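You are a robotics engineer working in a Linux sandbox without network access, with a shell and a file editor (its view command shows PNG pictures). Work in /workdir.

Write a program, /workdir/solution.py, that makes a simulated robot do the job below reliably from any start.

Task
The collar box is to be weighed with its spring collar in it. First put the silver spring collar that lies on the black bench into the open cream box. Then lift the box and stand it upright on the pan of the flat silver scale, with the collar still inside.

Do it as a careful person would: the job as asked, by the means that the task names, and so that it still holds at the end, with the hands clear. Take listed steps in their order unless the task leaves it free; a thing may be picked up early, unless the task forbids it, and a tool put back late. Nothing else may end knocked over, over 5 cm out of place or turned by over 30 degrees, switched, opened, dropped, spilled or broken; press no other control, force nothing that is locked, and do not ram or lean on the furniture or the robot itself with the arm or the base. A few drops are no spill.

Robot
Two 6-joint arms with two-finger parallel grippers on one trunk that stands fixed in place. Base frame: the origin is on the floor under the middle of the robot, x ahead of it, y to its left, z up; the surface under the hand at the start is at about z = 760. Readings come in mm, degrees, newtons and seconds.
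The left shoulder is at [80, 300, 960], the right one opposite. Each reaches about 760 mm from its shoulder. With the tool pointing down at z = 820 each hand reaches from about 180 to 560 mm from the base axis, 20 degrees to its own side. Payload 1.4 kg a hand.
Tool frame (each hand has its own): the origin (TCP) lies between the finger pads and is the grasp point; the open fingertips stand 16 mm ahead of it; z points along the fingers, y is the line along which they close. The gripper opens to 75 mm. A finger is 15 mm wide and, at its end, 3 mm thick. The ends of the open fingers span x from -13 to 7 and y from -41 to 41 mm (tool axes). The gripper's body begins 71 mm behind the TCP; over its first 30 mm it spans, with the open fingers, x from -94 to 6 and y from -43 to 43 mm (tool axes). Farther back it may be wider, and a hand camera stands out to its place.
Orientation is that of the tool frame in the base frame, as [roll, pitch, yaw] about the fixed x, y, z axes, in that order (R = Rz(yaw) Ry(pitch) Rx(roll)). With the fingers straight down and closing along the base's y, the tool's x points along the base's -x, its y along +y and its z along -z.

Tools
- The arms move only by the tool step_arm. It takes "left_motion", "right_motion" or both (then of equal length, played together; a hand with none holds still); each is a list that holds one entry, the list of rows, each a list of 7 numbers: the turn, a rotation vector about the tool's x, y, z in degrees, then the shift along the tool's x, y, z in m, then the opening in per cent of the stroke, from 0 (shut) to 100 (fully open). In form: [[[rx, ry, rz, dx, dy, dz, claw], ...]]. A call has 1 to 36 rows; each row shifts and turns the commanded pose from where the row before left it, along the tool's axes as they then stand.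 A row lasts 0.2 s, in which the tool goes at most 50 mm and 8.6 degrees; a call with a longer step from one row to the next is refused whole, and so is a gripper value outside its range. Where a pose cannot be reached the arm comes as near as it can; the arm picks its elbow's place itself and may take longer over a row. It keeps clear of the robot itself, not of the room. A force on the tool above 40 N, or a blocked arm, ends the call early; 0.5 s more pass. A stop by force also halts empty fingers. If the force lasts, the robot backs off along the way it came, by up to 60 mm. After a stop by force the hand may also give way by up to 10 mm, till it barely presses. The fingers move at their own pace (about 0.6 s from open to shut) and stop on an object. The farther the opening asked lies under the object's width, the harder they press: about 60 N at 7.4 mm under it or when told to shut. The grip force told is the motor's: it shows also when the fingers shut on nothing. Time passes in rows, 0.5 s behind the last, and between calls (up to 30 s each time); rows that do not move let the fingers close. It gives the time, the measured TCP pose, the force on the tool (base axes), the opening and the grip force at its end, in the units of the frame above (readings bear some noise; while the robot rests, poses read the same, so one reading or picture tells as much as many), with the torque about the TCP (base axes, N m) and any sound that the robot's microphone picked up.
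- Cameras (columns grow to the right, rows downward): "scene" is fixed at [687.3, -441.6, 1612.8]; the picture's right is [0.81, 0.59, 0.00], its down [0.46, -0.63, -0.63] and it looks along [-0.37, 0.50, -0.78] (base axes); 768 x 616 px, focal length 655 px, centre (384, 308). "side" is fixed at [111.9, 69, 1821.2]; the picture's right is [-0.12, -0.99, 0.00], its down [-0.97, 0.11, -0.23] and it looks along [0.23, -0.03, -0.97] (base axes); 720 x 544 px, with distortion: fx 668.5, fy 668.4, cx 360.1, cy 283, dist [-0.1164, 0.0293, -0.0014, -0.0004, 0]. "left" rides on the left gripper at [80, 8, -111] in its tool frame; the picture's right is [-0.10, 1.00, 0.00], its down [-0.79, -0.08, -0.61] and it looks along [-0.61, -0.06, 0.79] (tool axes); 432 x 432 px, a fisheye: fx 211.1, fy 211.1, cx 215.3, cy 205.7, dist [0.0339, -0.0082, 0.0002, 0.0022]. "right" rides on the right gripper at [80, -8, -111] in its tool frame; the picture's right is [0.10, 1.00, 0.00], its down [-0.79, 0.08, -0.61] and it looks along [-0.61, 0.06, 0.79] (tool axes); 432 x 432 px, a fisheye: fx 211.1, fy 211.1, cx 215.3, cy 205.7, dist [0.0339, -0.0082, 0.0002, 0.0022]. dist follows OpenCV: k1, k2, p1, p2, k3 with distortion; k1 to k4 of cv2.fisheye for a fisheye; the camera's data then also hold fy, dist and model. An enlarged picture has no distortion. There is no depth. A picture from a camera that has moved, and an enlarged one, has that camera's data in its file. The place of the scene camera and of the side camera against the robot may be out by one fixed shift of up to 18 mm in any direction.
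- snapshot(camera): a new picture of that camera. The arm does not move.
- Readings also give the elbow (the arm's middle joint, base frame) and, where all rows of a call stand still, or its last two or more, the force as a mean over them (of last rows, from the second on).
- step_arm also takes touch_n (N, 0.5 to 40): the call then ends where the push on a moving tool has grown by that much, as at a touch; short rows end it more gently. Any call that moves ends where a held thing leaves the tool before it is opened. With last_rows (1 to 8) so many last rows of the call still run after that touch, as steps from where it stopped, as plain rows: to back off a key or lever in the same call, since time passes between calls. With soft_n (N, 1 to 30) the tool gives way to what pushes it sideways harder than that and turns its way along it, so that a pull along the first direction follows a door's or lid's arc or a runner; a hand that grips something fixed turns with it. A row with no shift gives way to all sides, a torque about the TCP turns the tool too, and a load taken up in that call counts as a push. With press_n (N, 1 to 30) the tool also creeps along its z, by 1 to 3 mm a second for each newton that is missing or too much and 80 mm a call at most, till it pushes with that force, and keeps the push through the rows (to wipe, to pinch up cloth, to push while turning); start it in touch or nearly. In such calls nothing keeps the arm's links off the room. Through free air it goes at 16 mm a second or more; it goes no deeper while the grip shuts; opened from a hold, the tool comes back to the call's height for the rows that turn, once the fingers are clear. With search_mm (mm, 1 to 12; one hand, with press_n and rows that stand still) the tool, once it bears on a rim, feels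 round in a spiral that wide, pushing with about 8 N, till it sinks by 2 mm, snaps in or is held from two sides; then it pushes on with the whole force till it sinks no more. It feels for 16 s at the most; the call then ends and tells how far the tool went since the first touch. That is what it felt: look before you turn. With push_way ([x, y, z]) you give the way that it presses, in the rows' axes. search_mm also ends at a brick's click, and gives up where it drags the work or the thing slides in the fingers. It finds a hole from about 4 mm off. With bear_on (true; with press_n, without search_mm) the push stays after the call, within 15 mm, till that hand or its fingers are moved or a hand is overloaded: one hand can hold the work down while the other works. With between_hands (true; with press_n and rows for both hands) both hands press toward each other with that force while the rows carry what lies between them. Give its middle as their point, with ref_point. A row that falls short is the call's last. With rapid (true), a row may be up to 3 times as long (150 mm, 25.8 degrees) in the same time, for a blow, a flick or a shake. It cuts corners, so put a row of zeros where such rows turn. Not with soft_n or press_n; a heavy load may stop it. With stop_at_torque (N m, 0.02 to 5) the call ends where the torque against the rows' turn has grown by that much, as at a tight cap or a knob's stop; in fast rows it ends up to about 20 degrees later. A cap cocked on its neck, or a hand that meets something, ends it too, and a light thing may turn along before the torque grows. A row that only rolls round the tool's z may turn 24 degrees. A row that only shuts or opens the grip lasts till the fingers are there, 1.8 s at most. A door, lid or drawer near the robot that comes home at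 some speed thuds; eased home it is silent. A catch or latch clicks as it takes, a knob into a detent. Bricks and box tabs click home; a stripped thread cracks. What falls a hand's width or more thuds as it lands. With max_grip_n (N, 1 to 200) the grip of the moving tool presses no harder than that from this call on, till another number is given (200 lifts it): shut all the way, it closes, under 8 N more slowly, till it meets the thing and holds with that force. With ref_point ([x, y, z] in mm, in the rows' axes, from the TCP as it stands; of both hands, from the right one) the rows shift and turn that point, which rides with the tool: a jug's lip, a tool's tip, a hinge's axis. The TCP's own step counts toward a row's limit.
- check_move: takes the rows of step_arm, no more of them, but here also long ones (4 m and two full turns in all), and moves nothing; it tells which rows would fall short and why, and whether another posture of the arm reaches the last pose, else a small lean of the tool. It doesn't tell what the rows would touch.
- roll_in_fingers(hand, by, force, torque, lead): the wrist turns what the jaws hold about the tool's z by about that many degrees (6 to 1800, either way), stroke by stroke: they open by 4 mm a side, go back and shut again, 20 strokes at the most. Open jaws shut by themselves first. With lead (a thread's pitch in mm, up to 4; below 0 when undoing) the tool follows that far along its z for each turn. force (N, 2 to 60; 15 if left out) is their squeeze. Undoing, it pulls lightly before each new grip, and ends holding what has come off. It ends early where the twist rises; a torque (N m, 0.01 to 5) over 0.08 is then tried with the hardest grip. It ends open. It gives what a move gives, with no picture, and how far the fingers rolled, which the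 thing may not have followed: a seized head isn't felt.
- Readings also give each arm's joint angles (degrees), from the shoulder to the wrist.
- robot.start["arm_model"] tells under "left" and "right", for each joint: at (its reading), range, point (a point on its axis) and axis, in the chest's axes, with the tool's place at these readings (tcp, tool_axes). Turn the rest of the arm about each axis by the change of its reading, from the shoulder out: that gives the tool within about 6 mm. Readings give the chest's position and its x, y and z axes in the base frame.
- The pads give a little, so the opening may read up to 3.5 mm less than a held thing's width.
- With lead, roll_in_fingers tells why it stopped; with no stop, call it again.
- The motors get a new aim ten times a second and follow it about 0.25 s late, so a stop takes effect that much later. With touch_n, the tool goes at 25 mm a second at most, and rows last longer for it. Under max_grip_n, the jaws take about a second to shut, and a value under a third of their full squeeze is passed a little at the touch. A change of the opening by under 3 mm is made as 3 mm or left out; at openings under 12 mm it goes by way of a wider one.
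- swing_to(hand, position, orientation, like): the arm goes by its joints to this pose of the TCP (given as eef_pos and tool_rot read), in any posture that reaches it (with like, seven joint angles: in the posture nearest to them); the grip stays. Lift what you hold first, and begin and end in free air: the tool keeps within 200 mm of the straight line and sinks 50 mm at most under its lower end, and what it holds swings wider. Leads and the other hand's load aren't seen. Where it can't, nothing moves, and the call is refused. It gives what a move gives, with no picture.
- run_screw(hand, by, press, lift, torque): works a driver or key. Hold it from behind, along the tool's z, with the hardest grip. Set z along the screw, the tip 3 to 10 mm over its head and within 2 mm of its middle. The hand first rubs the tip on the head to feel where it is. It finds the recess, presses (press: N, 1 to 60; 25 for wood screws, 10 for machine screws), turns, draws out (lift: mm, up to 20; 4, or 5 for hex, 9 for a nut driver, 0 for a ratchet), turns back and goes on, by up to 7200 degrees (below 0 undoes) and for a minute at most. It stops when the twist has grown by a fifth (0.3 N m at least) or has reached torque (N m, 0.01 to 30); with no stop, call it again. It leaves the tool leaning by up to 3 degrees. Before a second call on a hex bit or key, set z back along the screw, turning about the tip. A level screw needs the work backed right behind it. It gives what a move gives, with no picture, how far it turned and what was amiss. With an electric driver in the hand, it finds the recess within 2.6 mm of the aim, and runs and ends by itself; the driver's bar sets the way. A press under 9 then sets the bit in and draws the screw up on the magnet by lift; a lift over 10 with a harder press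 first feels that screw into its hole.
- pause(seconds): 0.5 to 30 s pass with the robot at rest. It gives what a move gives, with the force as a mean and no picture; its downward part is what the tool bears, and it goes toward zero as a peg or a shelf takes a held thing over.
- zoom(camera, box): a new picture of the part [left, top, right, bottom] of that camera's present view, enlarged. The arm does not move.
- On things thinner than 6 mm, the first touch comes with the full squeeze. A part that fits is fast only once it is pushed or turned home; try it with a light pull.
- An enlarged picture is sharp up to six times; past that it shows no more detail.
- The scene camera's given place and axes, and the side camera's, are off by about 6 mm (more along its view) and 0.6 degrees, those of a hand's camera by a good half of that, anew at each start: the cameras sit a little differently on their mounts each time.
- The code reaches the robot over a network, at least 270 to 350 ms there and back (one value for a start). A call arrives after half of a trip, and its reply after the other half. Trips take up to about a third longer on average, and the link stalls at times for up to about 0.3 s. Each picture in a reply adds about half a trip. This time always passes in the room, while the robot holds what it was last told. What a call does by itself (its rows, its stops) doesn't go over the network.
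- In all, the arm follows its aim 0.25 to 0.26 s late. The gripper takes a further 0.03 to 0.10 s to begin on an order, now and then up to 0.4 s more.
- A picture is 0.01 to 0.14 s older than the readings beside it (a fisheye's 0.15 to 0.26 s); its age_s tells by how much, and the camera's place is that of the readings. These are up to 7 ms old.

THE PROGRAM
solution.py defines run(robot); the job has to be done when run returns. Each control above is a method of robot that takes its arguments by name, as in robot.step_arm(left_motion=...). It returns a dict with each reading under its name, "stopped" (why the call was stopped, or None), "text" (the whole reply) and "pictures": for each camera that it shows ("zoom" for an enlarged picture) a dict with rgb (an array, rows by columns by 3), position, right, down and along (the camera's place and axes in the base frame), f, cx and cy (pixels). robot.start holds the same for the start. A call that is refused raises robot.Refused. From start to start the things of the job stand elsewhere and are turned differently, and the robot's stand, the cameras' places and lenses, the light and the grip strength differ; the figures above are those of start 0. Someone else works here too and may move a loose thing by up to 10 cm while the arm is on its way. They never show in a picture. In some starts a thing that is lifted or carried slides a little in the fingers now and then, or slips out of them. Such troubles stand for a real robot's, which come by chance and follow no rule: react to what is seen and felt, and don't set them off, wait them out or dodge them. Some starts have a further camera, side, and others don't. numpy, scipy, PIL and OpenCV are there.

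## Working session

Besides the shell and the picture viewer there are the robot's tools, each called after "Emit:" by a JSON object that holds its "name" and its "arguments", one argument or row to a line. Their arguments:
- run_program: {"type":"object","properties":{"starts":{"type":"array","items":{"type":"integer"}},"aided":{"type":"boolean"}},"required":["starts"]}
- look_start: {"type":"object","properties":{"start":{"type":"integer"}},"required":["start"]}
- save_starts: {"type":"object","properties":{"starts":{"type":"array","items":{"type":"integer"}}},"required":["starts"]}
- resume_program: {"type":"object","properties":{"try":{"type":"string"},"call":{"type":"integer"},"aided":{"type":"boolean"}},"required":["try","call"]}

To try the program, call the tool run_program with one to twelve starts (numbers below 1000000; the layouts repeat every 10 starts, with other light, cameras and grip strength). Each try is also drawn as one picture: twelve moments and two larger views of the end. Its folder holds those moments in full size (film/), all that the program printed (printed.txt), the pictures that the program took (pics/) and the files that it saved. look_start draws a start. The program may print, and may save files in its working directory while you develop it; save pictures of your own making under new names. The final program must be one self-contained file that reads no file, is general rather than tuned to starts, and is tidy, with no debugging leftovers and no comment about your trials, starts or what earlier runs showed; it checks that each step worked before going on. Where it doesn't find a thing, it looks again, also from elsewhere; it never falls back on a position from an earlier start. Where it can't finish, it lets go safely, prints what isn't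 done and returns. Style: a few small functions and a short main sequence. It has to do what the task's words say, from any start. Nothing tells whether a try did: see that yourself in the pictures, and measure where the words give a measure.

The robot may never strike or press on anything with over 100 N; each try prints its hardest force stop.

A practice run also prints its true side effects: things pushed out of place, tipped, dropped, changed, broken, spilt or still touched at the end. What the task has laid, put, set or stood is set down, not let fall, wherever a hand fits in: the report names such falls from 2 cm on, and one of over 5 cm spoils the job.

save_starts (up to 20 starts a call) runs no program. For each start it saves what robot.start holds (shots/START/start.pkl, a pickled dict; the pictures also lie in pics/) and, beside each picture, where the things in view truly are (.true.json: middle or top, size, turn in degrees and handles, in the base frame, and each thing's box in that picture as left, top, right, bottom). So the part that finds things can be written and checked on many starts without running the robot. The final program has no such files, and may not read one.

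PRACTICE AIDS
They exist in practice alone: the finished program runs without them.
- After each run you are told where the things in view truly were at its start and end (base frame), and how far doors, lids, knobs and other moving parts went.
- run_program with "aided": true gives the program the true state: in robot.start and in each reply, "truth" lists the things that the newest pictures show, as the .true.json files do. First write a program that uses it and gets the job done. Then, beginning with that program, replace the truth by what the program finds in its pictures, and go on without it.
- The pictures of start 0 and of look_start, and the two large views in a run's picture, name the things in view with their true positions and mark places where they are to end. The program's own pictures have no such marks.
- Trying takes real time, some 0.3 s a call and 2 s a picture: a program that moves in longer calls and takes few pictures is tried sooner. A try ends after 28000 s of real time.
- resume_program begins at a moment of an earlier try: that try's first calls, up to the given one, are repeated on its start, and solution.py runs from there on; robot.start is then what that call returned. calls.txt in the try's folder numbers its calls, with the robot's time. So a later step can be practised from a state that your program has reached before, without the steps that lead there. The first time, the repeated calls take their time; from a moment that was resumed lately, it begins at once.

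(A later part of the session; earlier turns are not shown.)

Emit:
{"name": "run_program", "arguments": {
  "starts": [0,3],
  "aided": true
}}

```text
start 0: the program ran to its end; ended at 124 s after 70 calls; force stops 0; side effects: none; picture: runs/006_start0/film.png
truly, at the start (base frame, mm): spring collar middle [459.0, -160.0, 771.0], turned 142.0 degrees; A-marked box top [412.0, 56.0, 763.0], turned -176.0 degrees; A-marked box middle [412.0, 56.0, 848.0], turned -176.0 degrees; kitchen scale pan top [364.0, 290.0, 778.0], turned -90.0 degrees; kitchen scale middle [346.0, 290.0, 769.0], turned -90.0 degrees; kitchen scale tare button middle [260.0, 235.0, 779.0], slid to -0.0 (shut 0.0, open 2.0); collar grip middle [482.0, -161.0, 775.0], turned to -0.0 degrees (shut 0.0, open 40.0); A-marked box front latch middle [552.0, 65.0, 911.0], turned to 165.0 degrees (shut 0.0, open 165.0); A-marked box rear latch middle [272.0, 47.0, 911.0], turned to 165.0 degrees (shut 0.0, open 165.0); grey latch tongue middle [562.0, 66.0, 904.0], turned to 0.0 degrees (shut 0.0, open 20.0); grey latch tongue middle [262.0, 46.0, 904.0], turned to 0.0 degrees (shut 0.0, open 20.0)
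truly, at the end (base frame, mm): spring collar middle [390.0, 247.0, 792.0], turned 159.0 degrees; A-marked box top [366.0, 291.0, 781.0], turned 144.0 degrees; A-marked box middle [366.0, 291.0, 866.0], turned 144.0 degrees; kitchen scale pan top [364.0, 290.0, 778.0], turned -90.0 degrees; A-marked box rear latch middle [253.0, 374.0, 929.0], turned to 165.0 degrees (shut 0.0, open 165.0); grey latch tongue middle [245.0, 379.0, 922.0], turned to 0.0 degrees (shut 0.0, open 20.0); A-marked box front latch middle [480.0, 209.0, 929.0], turned to 165.0 degrees (shut 0.0, open 165.0); kitchen scale middle [346.0, 290.0, 769.0], turned -90.0 degrees; grey latch tongue middle [488.0, 203.0, 922.0], turned to 0.0 degrees (shut 0.0, open 20.0); kitchen scale tare button middle [260.0, 235.0, 779.0], slid to -0.0 (shut 0.0, open 2.0); collar grip middle [413.0, 253.0, 796.0], turned to -0.0 degrees (shut 0.0, open 40.0)
truly, parts that move: kitchen scale tare button slides from 0 (shut) to 2 (open) mm: -0 at the start, -0 to -0 on the way, -0 at the end; collar grip turns from 0 (shut) to 40 (open) degrees: -0 at the start, -0 to 2.3 on the way, -0 at the end; A-marked box front latch turns from 0 (shut) to 165 (open) degrees: 165 at the start, 165 to 165 on the way, 165 at the end; A-marked box rear latch turns from 0 (shut) to 165 (open) degrees: 165 at the start, 165 to 165 on the way, 165 at the end; grey latch tongue turns from 0 (shut) to 20 (open) degrees: 0 at the start, 0 to 0 on the way, 0 at the end; grey latch tongue turns from 0 (shut) to 20 (open) degrees: 0 at the start, 0 to 0 on the way, 0 at the end; grey latch tongue turns from 0 (shut) to 20 (open) degrees: 0 at the start, 0 to 0 on the way, 0 at the end; grey latch tongue turns from 0 (shut) to 20 (open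) degrees: 0 at the start, 0 to 0 on the way, 0 at the end
[ WARN:0@204.529] global loadsave.cpp:1063 imwrite_ Unsupported depth image for selected encoder is fallbacked to CV_8U.

start 3: the program ran to its end; ended at 405 s after 221 calls; force stops 1, the hardest at 40 N; side effects: none; picture: runs/006_start3/film.png
truly, at the start (base frame, mm): spring collar middle [564.0, -164.0, 771.0], turned -178.0 degrees; A-marked box top [457.0, 16.0, 763.0], turned 4.0 degrees; A-marked box middle [457.0, 16.0, 848.0], turned 4.0 degrees; kitchen scale pan top [485.0, 240.0, 778.0], turned -90.0 degrees; kitchen scale middle [467.0, 240.0, 769.0], turned -90.0 degrees; kitchen scale tare button middle [381.0, 185.0, 779.0], slid to -0.0 (shut 0.0, open 2.0); collar grip middle [583.0, -150.0, 775.0], turned to -0.0 degrees (shut 0.0, open 40.0); A-marked box rear latch middle [597.0, 26.0, 911.0], turned to 165.0 degrees (shut 0.0, open 165.0); grey latch tongue middle [607.0, 27.0, 904.0], turned to 0.0 degrees (shut 0.0, open 20.0)
truly, at the end (base frame, mm): spring collar middle [455.0, 284.0, 792.0], turned -77.0 degrees; A-marked box top [488.0, 236.0, 781.0], turned 94.0 degrees; A-marked box middle [488.0, 236.0, 866.0], turned 94.0 degrees; kitchen scale pan top [485.0, 240.0, 778.0], turned -90.0 degrees; A-marked box rear latch middle [478.0, 376.0, 929.0], turned to 165.0 degrees (shut 0.0, open 165.0); grey latch tongue middle [477.0, 386.0, 922.0], turned to 0.0 degrees (shut 0.0, open 20.0); collar grip middle [437.0, 300.0, 796.0], turned to -0.0 degrees (shut 0.0, open 40.0); kitchen scale tare button middle [381.0, 185.0, 779.0], slid to -0.0 (shut 0.0, open 2.0); kitchen scale middle [467.0, 240.0, 769.0], turned -90.0 degrees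; A-marked box front latch middle [498.0, 96.0, 929.0], turned to 165.0 degrees (shut 0.0, open 165.0); grey latch tongue middle [498.0, 86.0, 922.0], turned to 0.0 degrees (shut 0.0, open 20.0)
truly, parts that move: kitchen scale tare button slides from 0 (shut) to 2 (open) mm: -0 at the start, -0 to 0.6 on the way, -0 at the end; collar grip turns from 0 (shut) to 40 (open) degrees: -0 at the start, -0 to -0 on the way, -0 at the end; A-marked box rear latch turns from 0 (shut) to 165 (open) degrees: 165 at the start, 165 to 165 on the way, 165 at the end; grey latch tongue turns from 0 (shut) to 20 (open) degrees: 0 at the start, 0 to 0 on the way, 0 at the end; grey strap end turns from 0 (shut) to 33 (open) degrees: -0 at the start, -0 to -0 on the way, -0 at the end; A-marked box lid handle slides from 0 (shut) to 22 (open) mm: -0 at the start, -0 to -0 on the way, -0 at the end; grey strap end turns from 0 (shut) to 33 (open) degrees: -0 at the start, -0 to -0 on the way, -0 at the end; grey strap end turns from 0 (shut) to 33 (open) degrees: -0 at the start, -0 to -0 on the way, -0 at the end
[ WARN:0@187.269] global loadsave.cpp:1063 imwrite_ Unsupported depth image for selected encoder is fallbacked to CV_8U.
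```

```bash
cd /workdir && cat runs/006_start0/log.txt | cut -c1-170
```

```text
  0.0 to [290 -360 1030 | -15.0 5.0 0.0]
  2.9   right 11 [291 -361 1030 | -15.1 5.0 0.0] F [4. 1. 3.] w 75.0 0.1  
  2.9 to [290 360 1030 | 15.0 5.0 -0.0]
  5.9   left 11 [292 360 1029 | 14.7 4.7 0.0] F [4. 1. 3.] w 75.0 0.1  
  5.9       TRUTH collar [459.0, -160.0, 771.0] 142.0 0 759.0
  5.9       TRUTH box [412.0, 56.0, 848.0] -176.0 0 760.0
  5.9       TRUTH scale [346.0, 290.0, 769.0] -90.0 0 760.0
  5.9 fit 1 box [412 68 760 | 3.0 0.0 0.0] -> [416 60 771 | 3.2 0.0 0.0] 0.81 zoom 1
  5.9 register [ 6.2 -1.8 -3.4  2.7 -0.1  0.2] 226 220
  5.9 register [10.   9.9  4.3  0.8  0.7 -3.1] 183 170
  5.9 fit 2 box [416 56 760 | 3.0 0.0 0.0] -> [416 62 760 | 3.0 -0.2 0.6] 0.83 zoom 1
  5.9 fit 3 collar [495 -168 760 | 145.7 0.0 0.0] -> [491 -170 760 | 141.3 0.0 0.0] 0.84 zoom 1
  5.9 pick plan right 0 0 0 9.4 [-12.  13.   4.   6.  10. -12.   6.   3.]
  5.9 pick plan right 0 180 0 17.3 [ 2. 35.  3. 56.  3. -2. 34.  4.]
  5.9 pick plan left 0 0 0 -19.2 [ 36. -40.  -8. -11.  14.  17.   4.   9.]
  5.9 pick plan left 0 180 0 17.1 [ 3. 39. -3. 59. -5. -1. 38. -4.]
  5.9 to [462 -152 861 | -36.7 34.9 2.7]
 20.3   right 18 [462 -150 867 | -37.0 34.9 3.8] F [1. 0. 2.] w 75.0 0.0  
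 21.3   right 1 [461 -152 858 | -36.4 34.8 2.3] F [-5. -2.  2.] w 75.0 0.0  
 21.3 register [-2.1 -2.8  1.3 -0.2  0.4 -0.8] 212 206
 21.3 fit 4 collar [491 -167 760 | 137.1 0.0 0.0] -> [490 -167 761 | 140.5 0.9 1.1] 0.63 hand 1
 21.3 to [486 -164 813 | -36.8 35.8 1.4]
 24.3   right 4 [483 -165 812 | -36.5 35.7 0.8] F [-5. -3.  1.] w 75.0 0.0  
 25.4   right 1 [487 -164 813 | -36.9 36.0 1.4] F [-3. -2.  0.] w 75.0 0.0  
 25.4 to [486 -164 781 | -36.8 35.8 1.4]
 27.2   right 5 [493 -163 796 | -37.4 36.9 2.4] F [-2.  0.  7.] w 75.0 0.1  
 28.6   right 3 [493 -163 795 | -36.6 37.7 1.8] F [-5.  1. 14.] w 75.0 0.1  
 29.8   right 2 [493 -163 793 | -36.3 38.0 1.3] F [-4.  4. 19.] w 75.0 0.1  
 31.6   right 3 [502 -155 784 | -39.9 37.7 6.1] F [-5.  0. 12.] w 4.4 59.7  
 33.6   right 6 [457 -178 806 | -33.2 30.4 -5.9] F [-3. -1. -3.] w 4.3 60.3  
 33.6       TRUTH collar [409.0, -188.0, 800.0] 144.0 11 774.0
 33.6 register [-0.2  1.1 -0.4  0.2  0.1  0. ] 100 98
 33.6 fit 5 collar [458 -179 785 | 140.1 -4.0 7.6] -> [450 -181 771 | 132.2 -28.0 13.7] 0.41 hand 1
 33.6 held [4 5 -15 | -4.1 -24.8 4.8]
 33.6 drop plan 15.5 [58. 11. 11. 48.  6.] [17. 21. 23. 25. 28. 30. 32. 35. 42. 30.]
 33.6 to [470 78 1027 | 16.0 41.1 9.8]
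 39.9   right 22 [472 73 1032 | 14.5 40.4 11.2] F [ -9. -10.  -7.] w 4.3 60.2  
 40.9   right 1 [470 80 1031 | 16.0 41.4 10.7] F [ 1. -0.  2.] w 4.3 60.3  
 42.0   right 1 [470 78 1021 | 16.5 40.8 9.2] F [-5. -6. -5.] w 4.3 59.8  
 42.0       TRUTH collar [452.0, 36.0, 1000.0] -158.0 5 983.0
 42.0       TRUTH collar [452.0, 36.0, 1001.0] -158.0 5 983.0
 42.0 register: few 16 18 7
 42.0 fit 6 box [416 62 760 | 3.0 -0.2 0.6] -> [414 64 762 | 3.3 0.6 1.0] 0.40 hand 1
 42.0 to [471 79 953 | 15.8 39.9 10.5]
 46.3   right 10 [471 78 948 | 16.5 39.5 9.4] F [6. 6. 1.] w 4.3 59.6  
 47.3   right 1 [469 79 951 | 16.3 39.7 10.1] F [5. 6. 0.] w 4.3 60.1  
 48.4   right 1 [471 78 951 | 16.0 39.7 10.2] F [-1. -0. -2.] w 4.3 60.0  
 48.4 to [471 82 879 | 15.4 44.2 11.7]
 50.9   right 8 [471 81 886 | 14.1 44.5 12.9] F [ 6.  6. -1.] w 4.3 59.9  
 51.9   right 1 [473 82 887 | 14.6 45.2 12.7] F [0. 0. 1.] w 4.3 60.2  
 53.0   right 1 [471 81 879 | 15.5 44.5 11.9] F [-3. -3. -0.] w 4.3 60.3  
 53.0 to [472 77 803 | 13.3 47.5 7.7]
 55.6   right 9 [471 78 807 | 14.4 47.7 7.2] F [-4. -5.  2.] w 4.3 60.4  
 56.6   right 1 [472 77 806 | 13.7 47.8 7.3] F [-5. -4.  5.] w 4.3 59.9  
 57.6   right 1 [473 78 805 | 13.7 47.8 7.4] F [-2. -3.  6.] w 4.3 60.1  
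 57.6       TRUTH collar [458.0, 37.0, 784.0] -161.0 10 762.0
 59.9   right 3 [474 79 802 | 12.9 47.6 8.0] F [-2. -2.  2.] w 69.5 0.0  
 66.3   right 27 [472 78 1027 | 15.4 40.7 10.9] F [2. 1. 1.] w 69.5 0.0  
 66.3 to [393 42 1008 | 45.7 22.0 0.1]
 68.8   right 8 [397 41 1010 | 45.0 22.3 0.1] F [5. 5. 3.] w 69.5 0.0  
 68.8       TRUTH collar [459.0, 37.0, 774.0] -161.0 0 763.0
 68.8       TRUTH box [412.0, 56.0, 848.0] -176.0 0 760.0
 68.8       TRUTH scale [346.0, 290.0, 769.0] -90.0 0 760.0
 68.8 register [ 1.8  2.3  0.6 -0.5 -0.3  0. ] 113 84
 68.8 fit 7 box [414 64 762 | 3.3 0.6 1.0] -> [415 62 763 | 3.3 0.0 0.8] 0.72 hand 1
 68.8 wires 855 of 27209
 68.8 to [290 -360 1030 | -15.0 5.1 -0.1]
 74.5   right 19 [289 -359 1024 | -14.6 4.4 0.1] F [-3.  2. -2.] w 69.5 0.0  
 74.5 fit 8 box [416 56 760 | 3.0 0.0 0.0] -> [416 62 760 | 3.0 -0.2 0.6] 0.82 zoom 1
 74.5 fit 9 scale [352 298 760 | 0.0 0.0 0.0] -> [352 298 760 | -0.4 0.0 0.0] 0.42 zoom 1
 74.5 fit 10 scale [346 490 760 | 90.7 0.0 0.0] -> [346 490 760 | 89.7 0.0 0.0] 0.31 zoom 1
 74.5 fit 11 scale [790 -8 760 | -144.0 0.0 0.0] -> [790 -9 760 | -139.1 0.0 0.0] 0.13 zoom 1
 74.5 carry plan right 0 0 22 18 [-30.  41.  16.  -7.  96.]
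 74.5 carry plan right 0 180 -145 -48 [-70. -50.  48.  -1.  20.]
 74.5 carry plan right 180 0 -76 -4 [ 77. -26.  50.   4.   6.]
 74.5 carry plan right 180 180 3 14 [44. 42. 47.  2. 22.]
 74.5 carry plan left 0 0 38 50 [  0.  20.  19.   1. -40.]
 74.5 carry plan left 0 180 -79 0 [-103.  -36.   30.   -3.   86.]
 74.5 carry plan left 180 0 -2 8 [ 30. -12.  28.   3.  81.]
 74.5 carry plan left 180 180 38 39 [  0.  27.  19.   1. -40.]
 74.5 to [411 151 988 | 4.6 20.2 -4.8]
 83.9   left 12 [410 152 990 | 4.8 20.2 -5.0] F [ 3. -1.  2.] w 50.0 0.0  
 83.9 register [-0.3 -1.  -0.3 -0.3  0.1  0.8] 155 151
 83.9 fit 12 box [416 62 760 | 3.0 -0.2 0.6] -> [418 62 762 | 3.1 0.6 -0.0] 0.54 hand 1
 83.9 to [415 153 911 | 4.9 19.3 -5.4]
 88.2   left 8 [416 152 916 | 5.0 20.3 -5.2] F [ 1. -0.  2.] w 50.0 0.0  
 89.2   left 1 [415 153 910 | 5.1 19.3 -5.6] F [ 1. -0.  2.] w 50.0 0.0  
 90.8   left 3 [416 150 910 | 5.3 19.2 -6.5] F [-2.  1.  1.] w 8.4 60.0  
 90.8 to [413 153 956 | 4.9 19.9 -5.3]
 92.4   left 4 [402 163 932 | 3.6 16.1 -1.7] F [-0.  0. -6.] w 8.3 59.4  
 93.8   left 3 [413 156 955 | 4.5 19.4 -3.9] F [-4.  2. -8.] w 8.3 59.9  
 93.8       TRUTH collar [456.0, 54.0, 811.0] -161.0 4 796.0
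 93.8       TRUTH box [410.0, 68.0, 887.0] -176.0 4 791.0
 93.8 register [-0.1  0.6 -0.8  0.1  0.1  0.2] 178 162
 93.8 fit 13 box [415 70 802 | 3.2 0.6 1.6] -> [414 80 803 | 3.4 0.8 3.9] 0.29 hand 1
 93.8 grip [1 87 145 | 2.5 20.0 -7.8]
 93.8 fit 14 scale [357 297 760 | 178.7 0.0 0.0] -> [352 296 761 | -179.7 -1.0 -1.0] 0.43 hand 1
 93.8 fit 15 scale [378 324 760 | 90.7 0.0 0.0] -> [378 321 759 | 89.8 -0.8 0.4] 0.34 hand 1
 93.8 fit 16 scale [390 276 760 | -82.7 0.0 0.0] -> [376 264 766 | -87.4 2.4 -2.2] 0.41 hand 1
 93.8 to [321 208 950 | 52.6 20.0 -7.9]
 98.5   left 10 [319 203 958 | 52.0 22.7 -7.2] F [ 2. -0. -3.] w 8.3 60.3  
 99.5   left 1 [318 209 950 | 52.6 20.3 -7.4] F [ 4. -5. -1.] w 8.3 60.1  
 99.5       TRUTH collar [424.0, 166.0, 816.0] -115.0 1 803.0
 99.5       TRUTH box [377.0, 144.0, 889.0] -130.0 1 798.0
 99.5 register [ 0.6  0.4 -0.6 -0.2 -0.   0.1] 58 58
 99.5 fit 17 box [385 154 804 | 50.1 -0.3 0.5] -> [386 157 802 | 49.6 -1.8 1.1] 0.32 hand 1
 99.5 grip [1 88 146 | 3.1 18.5 -8.4]
 99.5 fit 18 scale [351 298 760 | 0.0 0.0 0.0] -> [352 301 757 | 0.5 0.6 0.8] 0.59 hand 1
 99.5 to [369 317 951 | 9.8 18.5 -8.4]
103.6   left 10 [375 317 953 | 12.0 17.4 -10.6] F [-7. -1. -6.] w 8.3 60.1  
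103.6       TRUTH collar [425.0, 200.0, 826.0] -155.0 4 810.0
103.6       TRUTH box [378.0, 219.0, 900.0] -171.0 3 803.0
103.6       TRUTH scale [346.0, 290.0, 769.0] -90.0 0 760.0
103.6 register [-1.4 -2.2  1.4  0.5 -0.3 -0.4] 258 258
103.6 fit 19 box [385 222 813 | 8.7 0.7 -2.6] -> [383 222 813 | 9.6 0.7 -2.6] 0.32 hand 1
103.6 grip [5 87 146 | 2.2 18.4 -8.4]
103.6 fit 20 scale [354 300 760 | 0.0 0.0 0.0] -> [352 298 759 | -0.2 -0.2 0.2] 0.37 hand 1
103.6 fit 21 scale [357 426 760 | 0.0 0.0 0.0] -> [360 432 754 | -0.2 0.9 0.4] 0.19 hand 1
103.6 fit 22 scale [378 273 760 | -88.0 0.0 0.0] -> [376 273 759 | -90.6 0.9 0.0] 0.22 hand 1
103.6 to [427 366 951 | -34.5 18.4 -8.4]
108.1   left 10 [438 367 956 | -34.8 18.6 -9.2] F [-6. -2. -6.] w 8.3 59.9  
109.2   left 1 [430 365 945 | -34.7 18.1 -9.7] F [ 7.  1. -2.] w 8.3 60.0  
109.2       TRUTH collar [385.0, 242.0, 813.0] 158.0 2 800.0
109.2       TRUTH box [365.0, 289.0, 887.0] 143.0 2 794.0
109.2 register [-0.8  3.3  0.8 -0.2  0.1 -1. ] 260 259
109.2 fit 23 box [369 296 804 | -37.4 -0.3 -2.1] -> [367 296 804 | -37.7 -0.3 -1.9] 0.31 hand 1
109.2 grip [6 89 146 | 2.5 18.3 -8.6]
109.2 fit 24 scale [480 414 760 | 144.0 0.0 0.0] -> [470 417 763 | 142.3 -0.5 -0.4] 0.24 hand 1
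109.2 fit 25 scale [372 285 760 | 141.3 0.0 0.0] -> [360 281 771 | 141.9 0.5 -0.4] 0.35 hand 1
109.2 fit 26 scale [411 255 760 | 141.3 0.0 0.0] -> [401 248 766 | 141.6 -0.4 -0.1] 0.29 hand 1
109.2 to [428 366 934 | -34.3 18.4 -8.3]
112.1   left 2 [429 366 937 | -34.0 18.8 -8.5] F [ 5.  2. -3.] w 8.3 60.1  
113.1   left 1 [427 366 934 | -34.1 18.7 -8.3] F [ 5.  2. -2.] w 8.3 59.9  
115.0   left 5 [427 368 929 | -34.1 18.8 -8.0] F [-4. -1.  2.] w 8.3 59.8  
116.8   left 3 [429 367 926 | -34.2 18.7 -8.0] F [0. 0. 1.] w 49.8 0.1  
119.2   left 8 [428 367 1009 | -34.2 18.7 -8.1] F [-2.  0. -2.] w 49.8 0.0  
119.2 to [290 360 1030 | 15.0 2.1 -0.1]
122.5   left 12 [295 360 1029 | 14.4 1.9 -0.6] F [3. 0. 3.] w 49.8 0.0  
122.5       TRUTH collar [390.0, 247.0, 792.0] 159.0 0 781.0
122.5       TRUTH box [366.0, 291.0, 866.0] 144.0 0 778.0
122.5 fit 27 box [364 316 760 | 144.0 0.0 0.0] -> [373 296 780 | 143.5 -0.2 -0.5] 0.86 zoom 1
122.5 on scale? [21 -2 21 | 143.6 -0.2 -0.2] button 19
122.5 end
```

View /workdir/runs/006_start0/film.png

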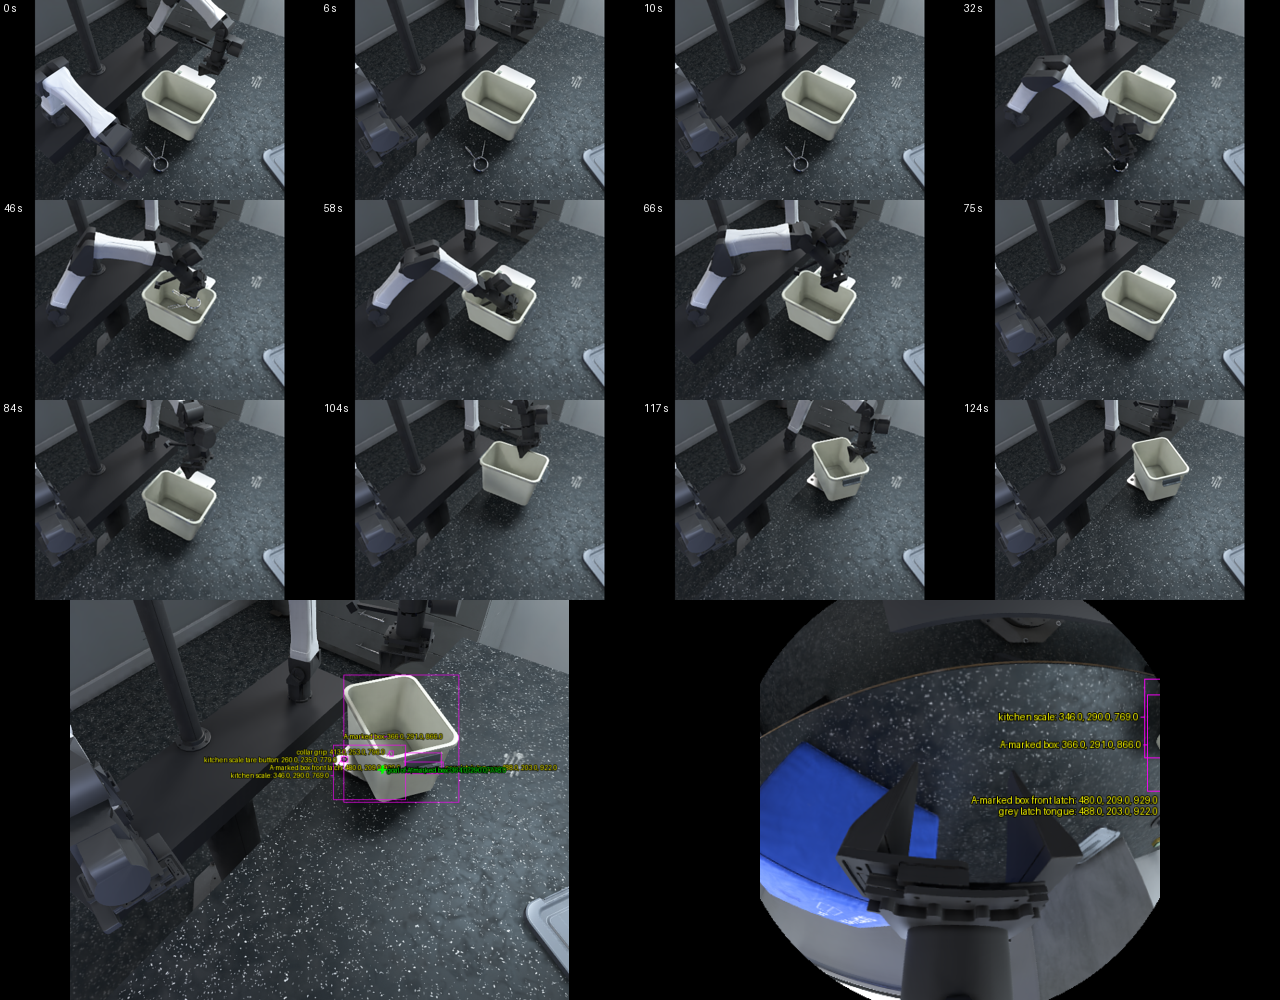

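```bash
cd /workdir && grep -v 'TRUTH scale\|pick plan left' runs/006_start3/log.txt | cut -c1-150 | head -170
```

```text
  0.0 to [290 -360 1030 | -15.0 5.0 0.0]
  2.9   right 11 [294 -360 1029 | -15.1 5.1 0.1] F [3. 0. 2.] w 75.0 0.3  
  2.9 to [290 360 1030 | 15.0 5.0 -0.0]
  6.1   left 12 [290 360 1030 | 14.8 4.8 0.3] F [ 4. -0.  3.] w 75.0 0.1  
  6.1       TRUTH collar [564.0, -164.0, 771.0] -178.0 0 759.0
  6.1       TRUTH box [457.0, 16.0, 848.0] 4.0 0 760.0
  6.1 fit 1 box [460 16 760 | 3.0 0.0 0.0] -> [457 20 753 | 4.4 0.0 0.0] 0.82 zoom 1
  6.1 register [ 11.1   6.5 -10.5   1.7  -1.6  -0.2] 299 299
  6.1 register [5.7 0.5 8.9 2.4 3.5 1.5] 225 224
  6.1 fit 2 box [456 20 760 | 3.0 0.0 0.0] -> [460 22 761 | 4.1 -0.8 0.9] 0.84 zoom 1
  6.1 fit 3 collar [598 -152 760 | 177.1 0.0 0.0] -> [598 -151 760 | -179.5 0.0 0.0] 0.86 zoom 1
  6.1 pick plan right 0 0 0 -17.6 [-36.  -4.  -7.   3.  14. -30.   4.  10.]
  6.1 pick plan right 0 180 0 17.3 [ 3. 35.  1. 57.  1. -1. 34.  1.]
  6.1 to [565 -155 861 | 3.6 35.0 1.4]
 20.9   right 21 [563 -155 867 | 3.3 35.5 2.0] F [-1.  0.  1.] w 75.0 0.1  
 21.9   right 1 [563 -155 855 | 3.6 34.3 1.2] F [-4. -2. -0.] w 75.0 0.1  
 22.9   right 1 [566 -154 860 | 3.5 34.9 1.4] F [ 2. -0.  0.] w 75.0 0.1  
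 22.9       TRUTH lid [912.0, 74.0, 768.0] -29.0 0 760.0
 22.9 register [-2.9 -1.4  8.2 -0.4  0.2  0.3] 140 138
 22.9 fit 4 collar [596 -146 760 | 180.0 0.0 0.0] -> [597 -147 760 | -178.5 0.8 0.9] 0.62 hand 1
 22.9 to [593 -147 812 | 5.2 35.7 0.1]
 26.0   right 5 [592 -148 814 | 5.1 35.8 -0.1] F [-6. -3.  1.] w 75.0 0.0  
 26.0 to [593 -147 780 | 5.2 35.7 0.1]
 27.8   right 5 [596 -146 784 | 5.4 36.6 0.1] F [0. 0. 2.] w 75.0 0.0  
 28.8   right 1 [594 -147 780 | 5.2 36.2 0.1] F [2. 0. 2.] w 75.0 0.1  
 30.4   right 3 [595 -148 783 | 5.3 36.4 0.1] F [-1. -1.  3.] w 58.5 51.4  
 32.4   right 6 [583 -150 824 | 5.7 32.8 -0.4] F [ 5.  0. -4.] w 58.5 51.1  
 32.4       TRUTH collar [552.0, -166.0, 814.0] -178.0 6 795.0
 32.4 register: few 4 31 31
 32.4 fit 5 collar [587 -150 804 | -178.3 -2.1 1.6] -> [586 -149 801 | -179.0 -3.8 9.0] 0.55 hand 1
 32.4 held [1 -0 -3 | -0.6 -1.7 7.4]
 32.4 drop plan 17.6 [57.  2. -1. 35.  3.] [18. 20. 21. 23. 25. 30. 32. 30. 30. 30.]
 32.4 to [513 31 1015 | 6.8 39.5 9.6]
 37.4   right 16 [515 33 1019 | 7.5 39.5 9.1] F [2. 1. 0.] w 58.5 51.4  
 38.4   right 1 [513 32 1011 | 6.8 39.0 9.3] F [7. 6. 2.] w 58.5 50.8  
 39.4   right 1 [514 32 1014 | 6.8 39.6 9.6] F [6. 5. 2.] w 58.5 51.5  
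 39.4       TRUTH collar [484.0, 18.0, 1000.0] -170.0 5 983.0
 39.4 register: few 16 17 10
 39.4 fit 6 box [460 22 761 | 4.1 -0.8 0.9] -> [462 21 762 | 3.9 0.4 0.9] 0.45 hand 1
 39.4 to [521 31 939 | 8.6 33.1 5.8]
 43.6   right 10 [521 30 954 | 7.6 34.8 7.0] F [2. 2. 1.] w 58.5 51.4  
 44.9   right 2 [522 30 938 | 8.3 33.0 5.7] F [-9. -8. -3.] w 58.5 50.9  
 44.9 to [519 27 864 | 4.0 34.3 4.9]
 47.5   right 9 [521 27 867 | 4.4 34.6 5.3] F [1. 0. 1.] w 58.5 51.8  
 48.5   right 1 [519 29 864 | 3.7 34.3 5.4] F [4. 1. 1.] w 58.5 50.9  
 48.5 to [519 26 789 | 2.5 34.5 3.6]
 51.1   right 9 [518 25 789 | 2.6 34.5 2.8] F [-4. -4.  2.] w 58.5 51.5  
 51.1       TRUTH collar [488.0, 10.0, 778.0] -179.0 3 763.0
 53.1   right 3 [519 26 789 | 2.5 34.6 3.0] F [-2. -1.  0.] w 70.5 0.1  
 59.3   right 27 [521 32 1001 | 6.8 37.8 9.0] F [-0.  0. -1.] w 70.5 0.1  
 59.3 to [438 2 1010 | 38.6 22.0 0.0]
 61.9   right 9 [441 0 1013 | 38.1 22.6 0.5] F [8. 6. 4.] w 70.5 0.1  
 61.9       TRUTH collar [487.0, 11.0, 774.0] -179.0 0 763.0
 61.9       TRUTH box [457.0, 16.0, 848.0] 4.0 0 760.0
 61.9 register [-1.8  4.6 -2.7 -0.1 -0.2 -0.4] 80 79
 61.9 fit 7 box [462 21 762 | 3.9 0.4 0.9] -> [459 23 762 | 4.2 0.1 0.8] 0.68 hand 1
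 61.9 wires 469 of 27544
 61.9 to [290 -360 1030 | -15.0 7.0 -0.2]
 67.4   right 18 [288 -359 1035 | -14.6 7.3 -0.0] F [ 1.  0. -0.] w 70.5 0.0  
 67.4 fit 8 box [456 20 760 | 3.0 0.0 0.0] -> [460 22 761 | 4.1 -0.8 0.9] 0.84 zoom 1
 67.4 fit 9 scale [466 250 760 | 0.0 0.0 0.0] -> [467 248 760 | 0.4 0.0 0.0] 0.71 zoom 1
 67.4 carry plan right 0 0 15 15 [-42.  42.  21. -13.  87.]
 67.4 carry plan right 180 180 -12 8 [49. 45. 47.  2. 17.]
 67.4 carry plan left 0 0 38 26 [ -1.  21.  20.   2. -40.]
 67.4 carry plan left 0 180 -123 -28 [-84. -32.  26.   3.  88.]
 67.4 carry plan left 180 0 -33 11 [ 69. -17.  43.  17.  38.]
 67.4 carry plan left 180 180 36 19 [ 16.  40.  18.   2. -40.]
 67.4 to [450 110 990 | 5.6 21.7 -4.5]
 76.0   left 15 [452 110 985 | 5.5 20.8 -4.8] F [ 8. -5.  4.] w 50.0 0.0  
 77.0   left 1 [451 110 990 | 5.7 21.7 -4.8] F [-1.  2. -2.] w 50.0 0.1  
 77.0 register [-0.9 -0.6 -1.4 -0.4  0.3  0.8] 115 110
 77.0 fit 10 box [460 22 761 | 4.1 -0.8 0.9] -> [460 22 762 | 4.5 0.4 0.0] 0.56 hand 1
 77.0 to [453 112 911 | 6.4 20.4 -5.4]
 80.8   left 7 [451 108 923 | 6.2 21.9 -5.8] F [ 4. -2.  2.] w 50.0 0.0  
 82.0   left 2 [451 113 907 | 6.4 20.0 -4.8] F [-3.  1.  1.] w 50.0 0.0  
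 83.0   left 1 [454 111 911 | 6.5 20.0 -5.8] F [ 4. -2.  2.] w 50.0 0.1  
 85.0   left 3 [454 111 911 | 7.0 19.8 -6.4] F [-0.  0.  0.] w 8.8 52.2  
 85.0 to [452 112 956 | 6.4 20.9 -5.4]
 86.6   left 4 [442 122 933 | 5.4 17.4 -1.7] F [ 6. -3. -5.] w 8.7 51.6  
 88.0   left 3 [451 114 954 | 5.7 20.2 -4.4] F [ 3. -2. -5.] w 8.7 51.9  
 88.0       TRUTH collar [484.0, 24.0, 811.0] -179.0 3 797.0
 88.0       TRUTH box [454.0, 24.0, 885.0] 4.0 3 790.0
 88.0 register [-0.4  0.3 -1.7  0.1  0.1  0.3] 120 118
 88.0 fit 11 box [456 27 801 | 4.2 0.9 1.2] -> [457 35 800 | 4.9 -0.6 3.3] 0.33 hand 1
 88.0 grip [2 88 147 | 2.0 19.5 -7.5]
 88.0 fit 12 scale [469 244 760 | 0.0 0.0 0.0] -> [465 245 764 | 0.5 0.7 0.5] 0.89 hand 1
 88.0 to [497 225 952 | -13.7 19.5 -7.6]
 92.4   left 11 [501 221 964 | -12.4 20.8 -9.2] F [-6. -0. -6.] w 8.7 51.8  
 93.6   left 2 [499 224 956 | -13.7 20.0 -8.6] F [-4. -1. -2.] w 8.7 51.6  
 93.6       TRUTH collar [499.0, 114.0, 824.0] 161.0 2 811.0
 93.6       TRUTH box [472.0, 130.0, 898.0] -16.0 2 805.0
 93.6 register [-3.2 -0.7  4.1  1.  -0.1 -0.7] 231 227
 93.6 fit 13 box [472 135 816 | -15.1 -0.8 -1.6] -> [473 135 815 | -15.4 -0.9 -1.1] 0.32 hand 1
 93.6 grip [1 89 148 | 2.4 19.3 -8.0]
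 93.6 fit 14 scale [494 226 760 | -88.0 0.0 0.0] -> [493 224 760 | -89.2 -0.1 0.2] 0.26 hand 1
 93.6 fit 15 scale [470 250 760 | -178.7 0.0 0.0] -> [469 250 758 | -179.5 -0.2 -0.2] 0.26 hand 1
 93.6 fit 16 scale [515 319 760 | 74.7 0.0 0.0] -> [503 315 754 | 74.3 0.1 0.2] 0.20 hand 1
 93.6 to [539 317 953 | -33.8 19.4 -8.1]
 97.9   left 9 [544 317 953 | -34.5 19.5 -7.9] F [-11.  -3.  -7.] w 8.7 52.0  
 97.9       TRUTH collar [512.0, 215.0, 814.0] 140.0 0 802.0
 97.9       TRUTH box [492.0, 238.0, 888.0] -37.0 1 798.0
 97.9       TRUTH pin [840.0, 520.0, 855.0] -70.0 0 760.0
 97.9 register [-0.   2.9  0.4  0.3 -0.  -0.5] 243 242
 97.9 fit 17 box [491 248 807 | -36.7 -0.5 -0.3] -> [492 248 807 | -36.9 -0.9 0.0] 0.34 hand 1
 97.9 grip [1 89 147 | 2.7 19.0 -8.3]
 97.9 fit 18 scale [590 373 760 | -32.0 0.0 0.0] -> [589 373 763 | -36.6 -0.3 0.1] 0.29 hand 1
 97.9 fit 19 scale [539 208 760 | -37.3 0.0 0.0] -> [525 210 757 | -37.3 1.2 -0.2] 0.24 hand 1
 97.9 fit 20 scale [503 235 760 | 144.0 0.0 0.0] -> [511 222 772 | 142.9 0.1 1.0] 0.39 hand 1
 97.9 to [477 330 952 | 13.5 18.9 -8.5]
102.2   left 10 [468 327 945 | 13.2 17.2 -8.3] F [ 6. -0. -1.] w 8.7 51.5  
103.2   left 1 [471 329 948 | 13.6 18.1 -8.5] F [-3. -1. -6.] w 8.7 52.3  
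103.2       TRUTH collar [513.0, 226.0, 806.0] -173.0 2 793.0
103.2       TRUTH box [485.0, 228.0, 881.0] 10.0 1 789.0
103.2 register [ 1.3 -4.9 -5.2 -0.4  0.1  0.8] 266 265
103.2 fit 21 box [485 238 794 | 10.5 0.8 0.6] -> [483 237 795 | 10.8 1.4 0.2] 0.34 hand 1
103.2 grip [2 88 147 | 2.3 19.6 -7.9]
103.2 fit 22 scale [450 227 760 | -93.3 0.0 0.0] -> [444 226 751 | -89.2 0.2 -0.2] 0.18 hand 1
103.2 fit 23 scale [483 254 760 | 0.0 0.0 0.0] -> [483 250 770 | 0.5 -0.2 -0.5] 0.23 hand 1
103.2 fit 24 scale [405 227 760 | -90.7 0.0 0.0] -> [414 225 751 | -88.2 0.6 -0.8] 0.17 hand 1
103.2 to [414 282 952 | 60.7 19.3 -7.9]
107.7   left 10 [415 282 956 | 59.5 21.9 -5.8] F [ 6.  0. -1.] w 8.7 52.1  
107.7       TRUTH collar [509.0, 251.0, 818.0] -127.0 2 804.0
107.7       TRUTH box [488.0, 228.0, 892.0] 56.0 3 796.0
107.7 register [-1.8  1.7 -5.3 -1.5  0.1  0.5] 240 238
107.7 fit 25 box [487 242 802 | 56.5 -2.6 2.4] -> [488 244 800 | 56.3 -3.5 2.7] 0.32 hand 1
107.7 grip [2 89 148 | 2.5 18.7 -8.2]
107.7 fit 26 scale [465 251 760 | 0.0 0.0 0.0] -> [467 251 760 | 1.1 -0.7 0.0] 0.34 hand 1
107.7 fit 27 scale [441 227 760 | -85.3 0.0 0.0] -> [442 224 760 | -89.4 0.0 0.4] 0.24 hand 1
107.7 fit 28 scale [465 293 760 | 0.0 0.0 0.0] -> [467 281 763 | -0.6 -1.6 0.1] 0.17 hand 1
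107.7 to [412 209 945 | 109.3 -17.3 -55.6]
113.9   left 20 [415 215 921 | 104.7 -15.8 -63.8] F [-2.  2.  0.] w 8.7 52.5  ['left hand out of reach, approached as far as the arm can: row 18 (row 
114.8   left 2 [415 214 923 | 104.6 -16.1 -64.3] F [-1.  1. -1.] w 8.7 52.1  ['left hand out of reach, approached as far as the arm can: row 1 (row 1:
115.8   left 2 [416 214 924 | 104.5 -16.4 -64.7] F [-3.  2.  2.] w 8.7 52.1  ['left hand out of reach, approached as far as the arm can: row 1 (row 1:
115.8       TRUTH collar [568.0, 237.0, 897.0] -90.0 66 829.0
115.8       TRUTH box [513.0, 219.0, 973.0] 84.0 66 800.0
115.8 register [-0.5  4.   1.2 -1.4  0.   0. ] 134 133
115.8 fit 29 box [589 203 938 | 84.5 23.7 -63.4] -> [590 203 937 | 84.0 23.9 -63.5] 0.33 hand 1
115.8 grip [0 89 149 | 2.6 19.2 -8.3]
115.8 fit 30 scale [468 245 760 | 0.0 0.0 0.0] -> [467 246 761 | -0.1 0.1 0.0] 0.71 hand 1
115.8 to [491 279 954 | 49.6 19.2 -8.3]
121.7   left 18 [503 265 974 | 64.5 10.5 -4.6] F [-10.   1.  -8.] w 8.7 51.9  
123.3   left 4 [491 284 963 | 45.8 8.1 -5.0] F [ 2. -0. -4.] w 8.7 52.0  
124.7   left 3 [484 284 951 | 42.5 17.0 -8.9] F [10. -0. -2.] w 8.7 52.0  
124.7       TRUTH collar [554.0, 260.0, 816.0] -126.0 3 801.0
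124.7       TRUTH box [536.0, 205.0, 893.0] 41.0 3 797.0
124.7 register [-0.2 -5.2 -1.4  1.8  0.3  0.9] 227 227
124.7 fit 31 box [536 214 801 | 41.4 1.9 0.2] -> [535 214 803 | 41.8 1.6 0.4] 0.34 hand 1
124.7 grip [2 88 147 | 2.4 18.9 -8.5]
124.7 fit 32 scale [466 251 760 | 2.7 0.0 0.0] -> [468 250 760 | 0.5 -0.3 -0.2] 0.36 hand 1
124.7 fit 33 scale [442 227 760 | -90.7 0.0 0.0] -> [444 222 766 | -89.5 -0.0 0.4] 0.22 hand 1
124.7 fit 34 scale [457 371 760 | 5.3 0.0 0.0] -> [459 373 760 | 7.1 -0.1 -0.2] 0.24 hand 1
124.7 to [509 321 952 | 5.1 18.9 -8.5]
129.0   left 8 [537 316 963 | 15.7 8.1 -13.3] F [ -9.  -3. -10.] w 8.7 52.2  ['left hand out of reach, approached as far as the arm can: row 8 (row 8:
130.6   left 4 [488 321 966 | 0.4 6.4 -12.0] F [14.  1.  1.] w 8.7 52.3  
132.0   left 3 [498 325 946 | -2.3 17.5 -8.9] F [ 1.  0. -3.] w 8.7 51.9  
132.0       TRUTH collar [540.0, 251.0, 814.0] -173.0 3 799.0
132.0       TRUTH box [487.0, 227.0, 891.0] -4.0 3 795.0
132.0       TRUTH pin [840.0, 520.0, 855.0] -70.0 0 760.0
132.0 register [-2.  -1.5  6.3  1.2  0.2 -0.7] 265 264
132.0 fit 35 box [485 234 807 | -3.6 1.6 -1.2] -> [484 233 807 | -3.4 2.0 -1.6] 0.34 hand 1
132.0 grip [2 88 148 | 2.0 19.4 -8.1]
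132.0 fit 36 scale [494 228 760 | 176.0 0.0 0.0] -> [500 225 774 | 176.6 0.3 0.2] 0.32 hand 1
132.0 fit 37 scale [527 225 760 | 176.0 0.0 0.0] -> [517 222 765 | 175.8 0.3 0.5] 0.30 hand 1
132.0 fit 38 scale [461 216 760 | -98.7 0.0 0.0] -> [455 212 748 | -96.4 3.4 -0.4] 0.26 hand 1
135.4   left 3 [499 322 964 | -1.1 19.7 -10.5] F [3. 0. 1.] w 50.4 0.0  ['heard: click']
137.8   left 8 [529 283 1043 | -1.1 21.7 -11.4] F [-9. -1. -6.] w 50.4 0.1  
137.8 to [290 359 1030 | 15.0 0.8 -0.4]
139.8   left 12 [428 306 1096 | 7.1 16.9 -3.1] F [4. 1. 3.] w 50.4 0.1  ['left hand out of reach, approached as far as the arm can: row 6 (row 6: join
142.0   left 7 [307 385 1083 | 15.9 8.9 4.1] F [ 3. -0.  2.] w 50.4 0.0  ['left hand out of reach, approached as far as the arm can: row 7 (row 7: joi
143.4   left 3 [278 383 1028 | 18.3 -0.5 2.4] F [ 5. -1.  3.] w 50.4 0.1  
```

View /workdir/runs/006_start3/film.png

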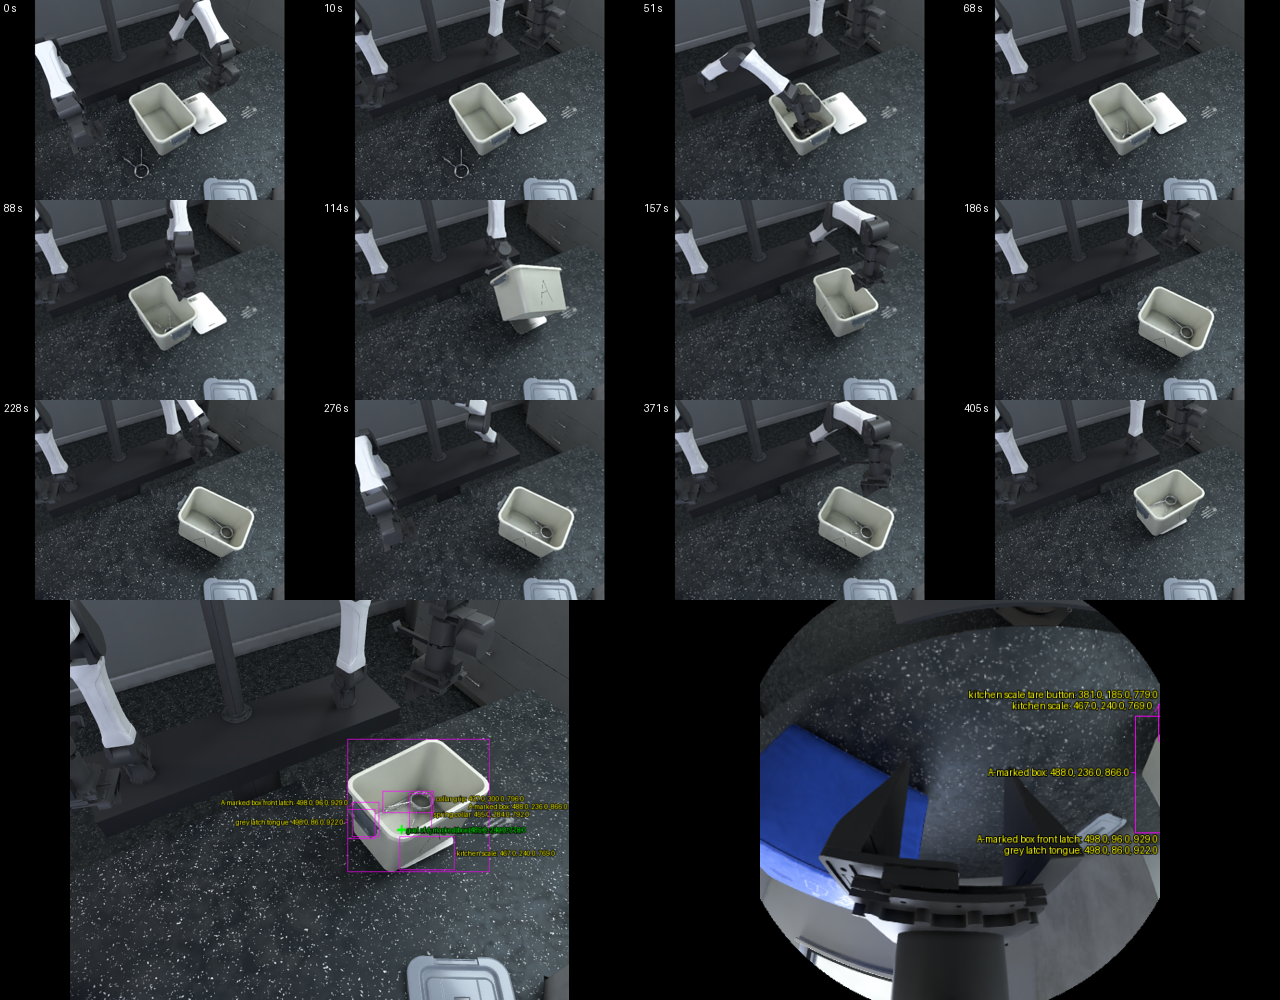

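```bash
cd /workdir && ls runs/006_start0/pics | head -40 | tr '\n' ' '; python3 mont.py a 4 400 runs/006_start0/fit04_collar.jpg runs/006_start0/fit05_collar.jpg runs/006_start3/fit04_collar.jpg runs/006_start3/fit05_collar.jpg runs/006_start3/fit12_scale.jpg runs/006_start3/fit15_scale.jpg runs/006_start3/fit20_scale.jpg runs/006_start0/fit14_scale.jpg; ls v | tail -3; cat mont.py
```

```text
000_left.json 000_left.png 000_right.json 000_right.png 000_scene.json 000_scene.png 000_side.json 000_side.png 004_scene.json 004_scene.png 005_zoom.json 005_zoom.png 006_scene.json 006_scene.png 007_zoom.json 007_zoom.png 008_scene.json 008_scene.png 009_zoom.json 009_zoom.png 013_right.json 013_right.png 023_right.json 023_right.png 028_zoom.json 028_zoom.png 029_right.json 029_right.png 042_scene.json 042_scene.png 047_right.json 047_right.png 050_scene.json 050_scene.png 051_zoom.json 051_zoom.png 052_scene.json 052_scene.png 053_zoom.json 053_zoom.png a.png
b.png
c.png
import cv2,numpy as np,sys
def mont(ims,cols,out,w=None):
    if w: ims=[cv2.resize(i,(w,int(i.shape[0]*w/i.shape[1])),interpolation=cv2.INTER_AREA if w<i.shape[1] else cv2.INTER_CUBIC) for i in ims]
    H=max(i.shape[0] for i in ims);W=max(i.shape[1] for i in ims)
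    rows=(len(ims)+cols-1)//cols
    M=np.zeros((rows*H,cols*W,3),np.uint8)
    for k,i in enumerate(ims):
        if i.ndim==2:i=cv2.cvtColor(i,cv2.COLOR_GRAY2BGR)
        M[k//cols*H:k//cols*H+i.shape[0],k%cols*W:k%cols*W+i.shape[1]]=i
    cv2.imwrite(out,M)
if __name__=='__main__':
    mont([cv2.imread(f) for f in sys.argv[4:]],int(sys.argv[2]),sys.argv[1],int(sys.argv[3]) or None)Traceback (most recent call last):
  File "/workdir/mont.py", line 12, in <module>
    mont([cv2.imread(f) for f in sys.argv[4:]],int(sys.argv[2]),sys.argv[1],int(sys.argv[3]) or None)
    ~~~~^^^^^^^^^^^^^^^^^^^^^^^^^^^^^^^^^^^^^^^^^^^^^^^^^^^^^^^^^^^^^^^^^^^^^^^^^^^^^^^^^^^^^^^^^^^^^
  File "/workdir/mont.py", line 10, in mont
    cv2.imwrite(out,M)
    ~~~~~~~~~~~^^^^^^^
cv2.error: OpenCV(4.12.0) /io/opencv/modules/imgcodecs/src/loadsave.cpp:1051: error: (-2:Unspecified error) could not find a writer for the specified extension in function 'imwrite_'
```

```bash
cd /workdir && python3 mont.py v/a.png 4 400 runs/006_start0/fit04_collar.jpg runs/006_start0/fit05_collar.jpg runs/006_start3/fit04_collar.jpg runs/006_start3/fit05_collar.jpg runs/006_start3/fit12_scale.jpg runs/006_start3/fit15_scale.jpg runs/006_start3/fit20_scale.jpg runs/006_start0/fit14_scale.jpg
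```

```text
(no output)
```

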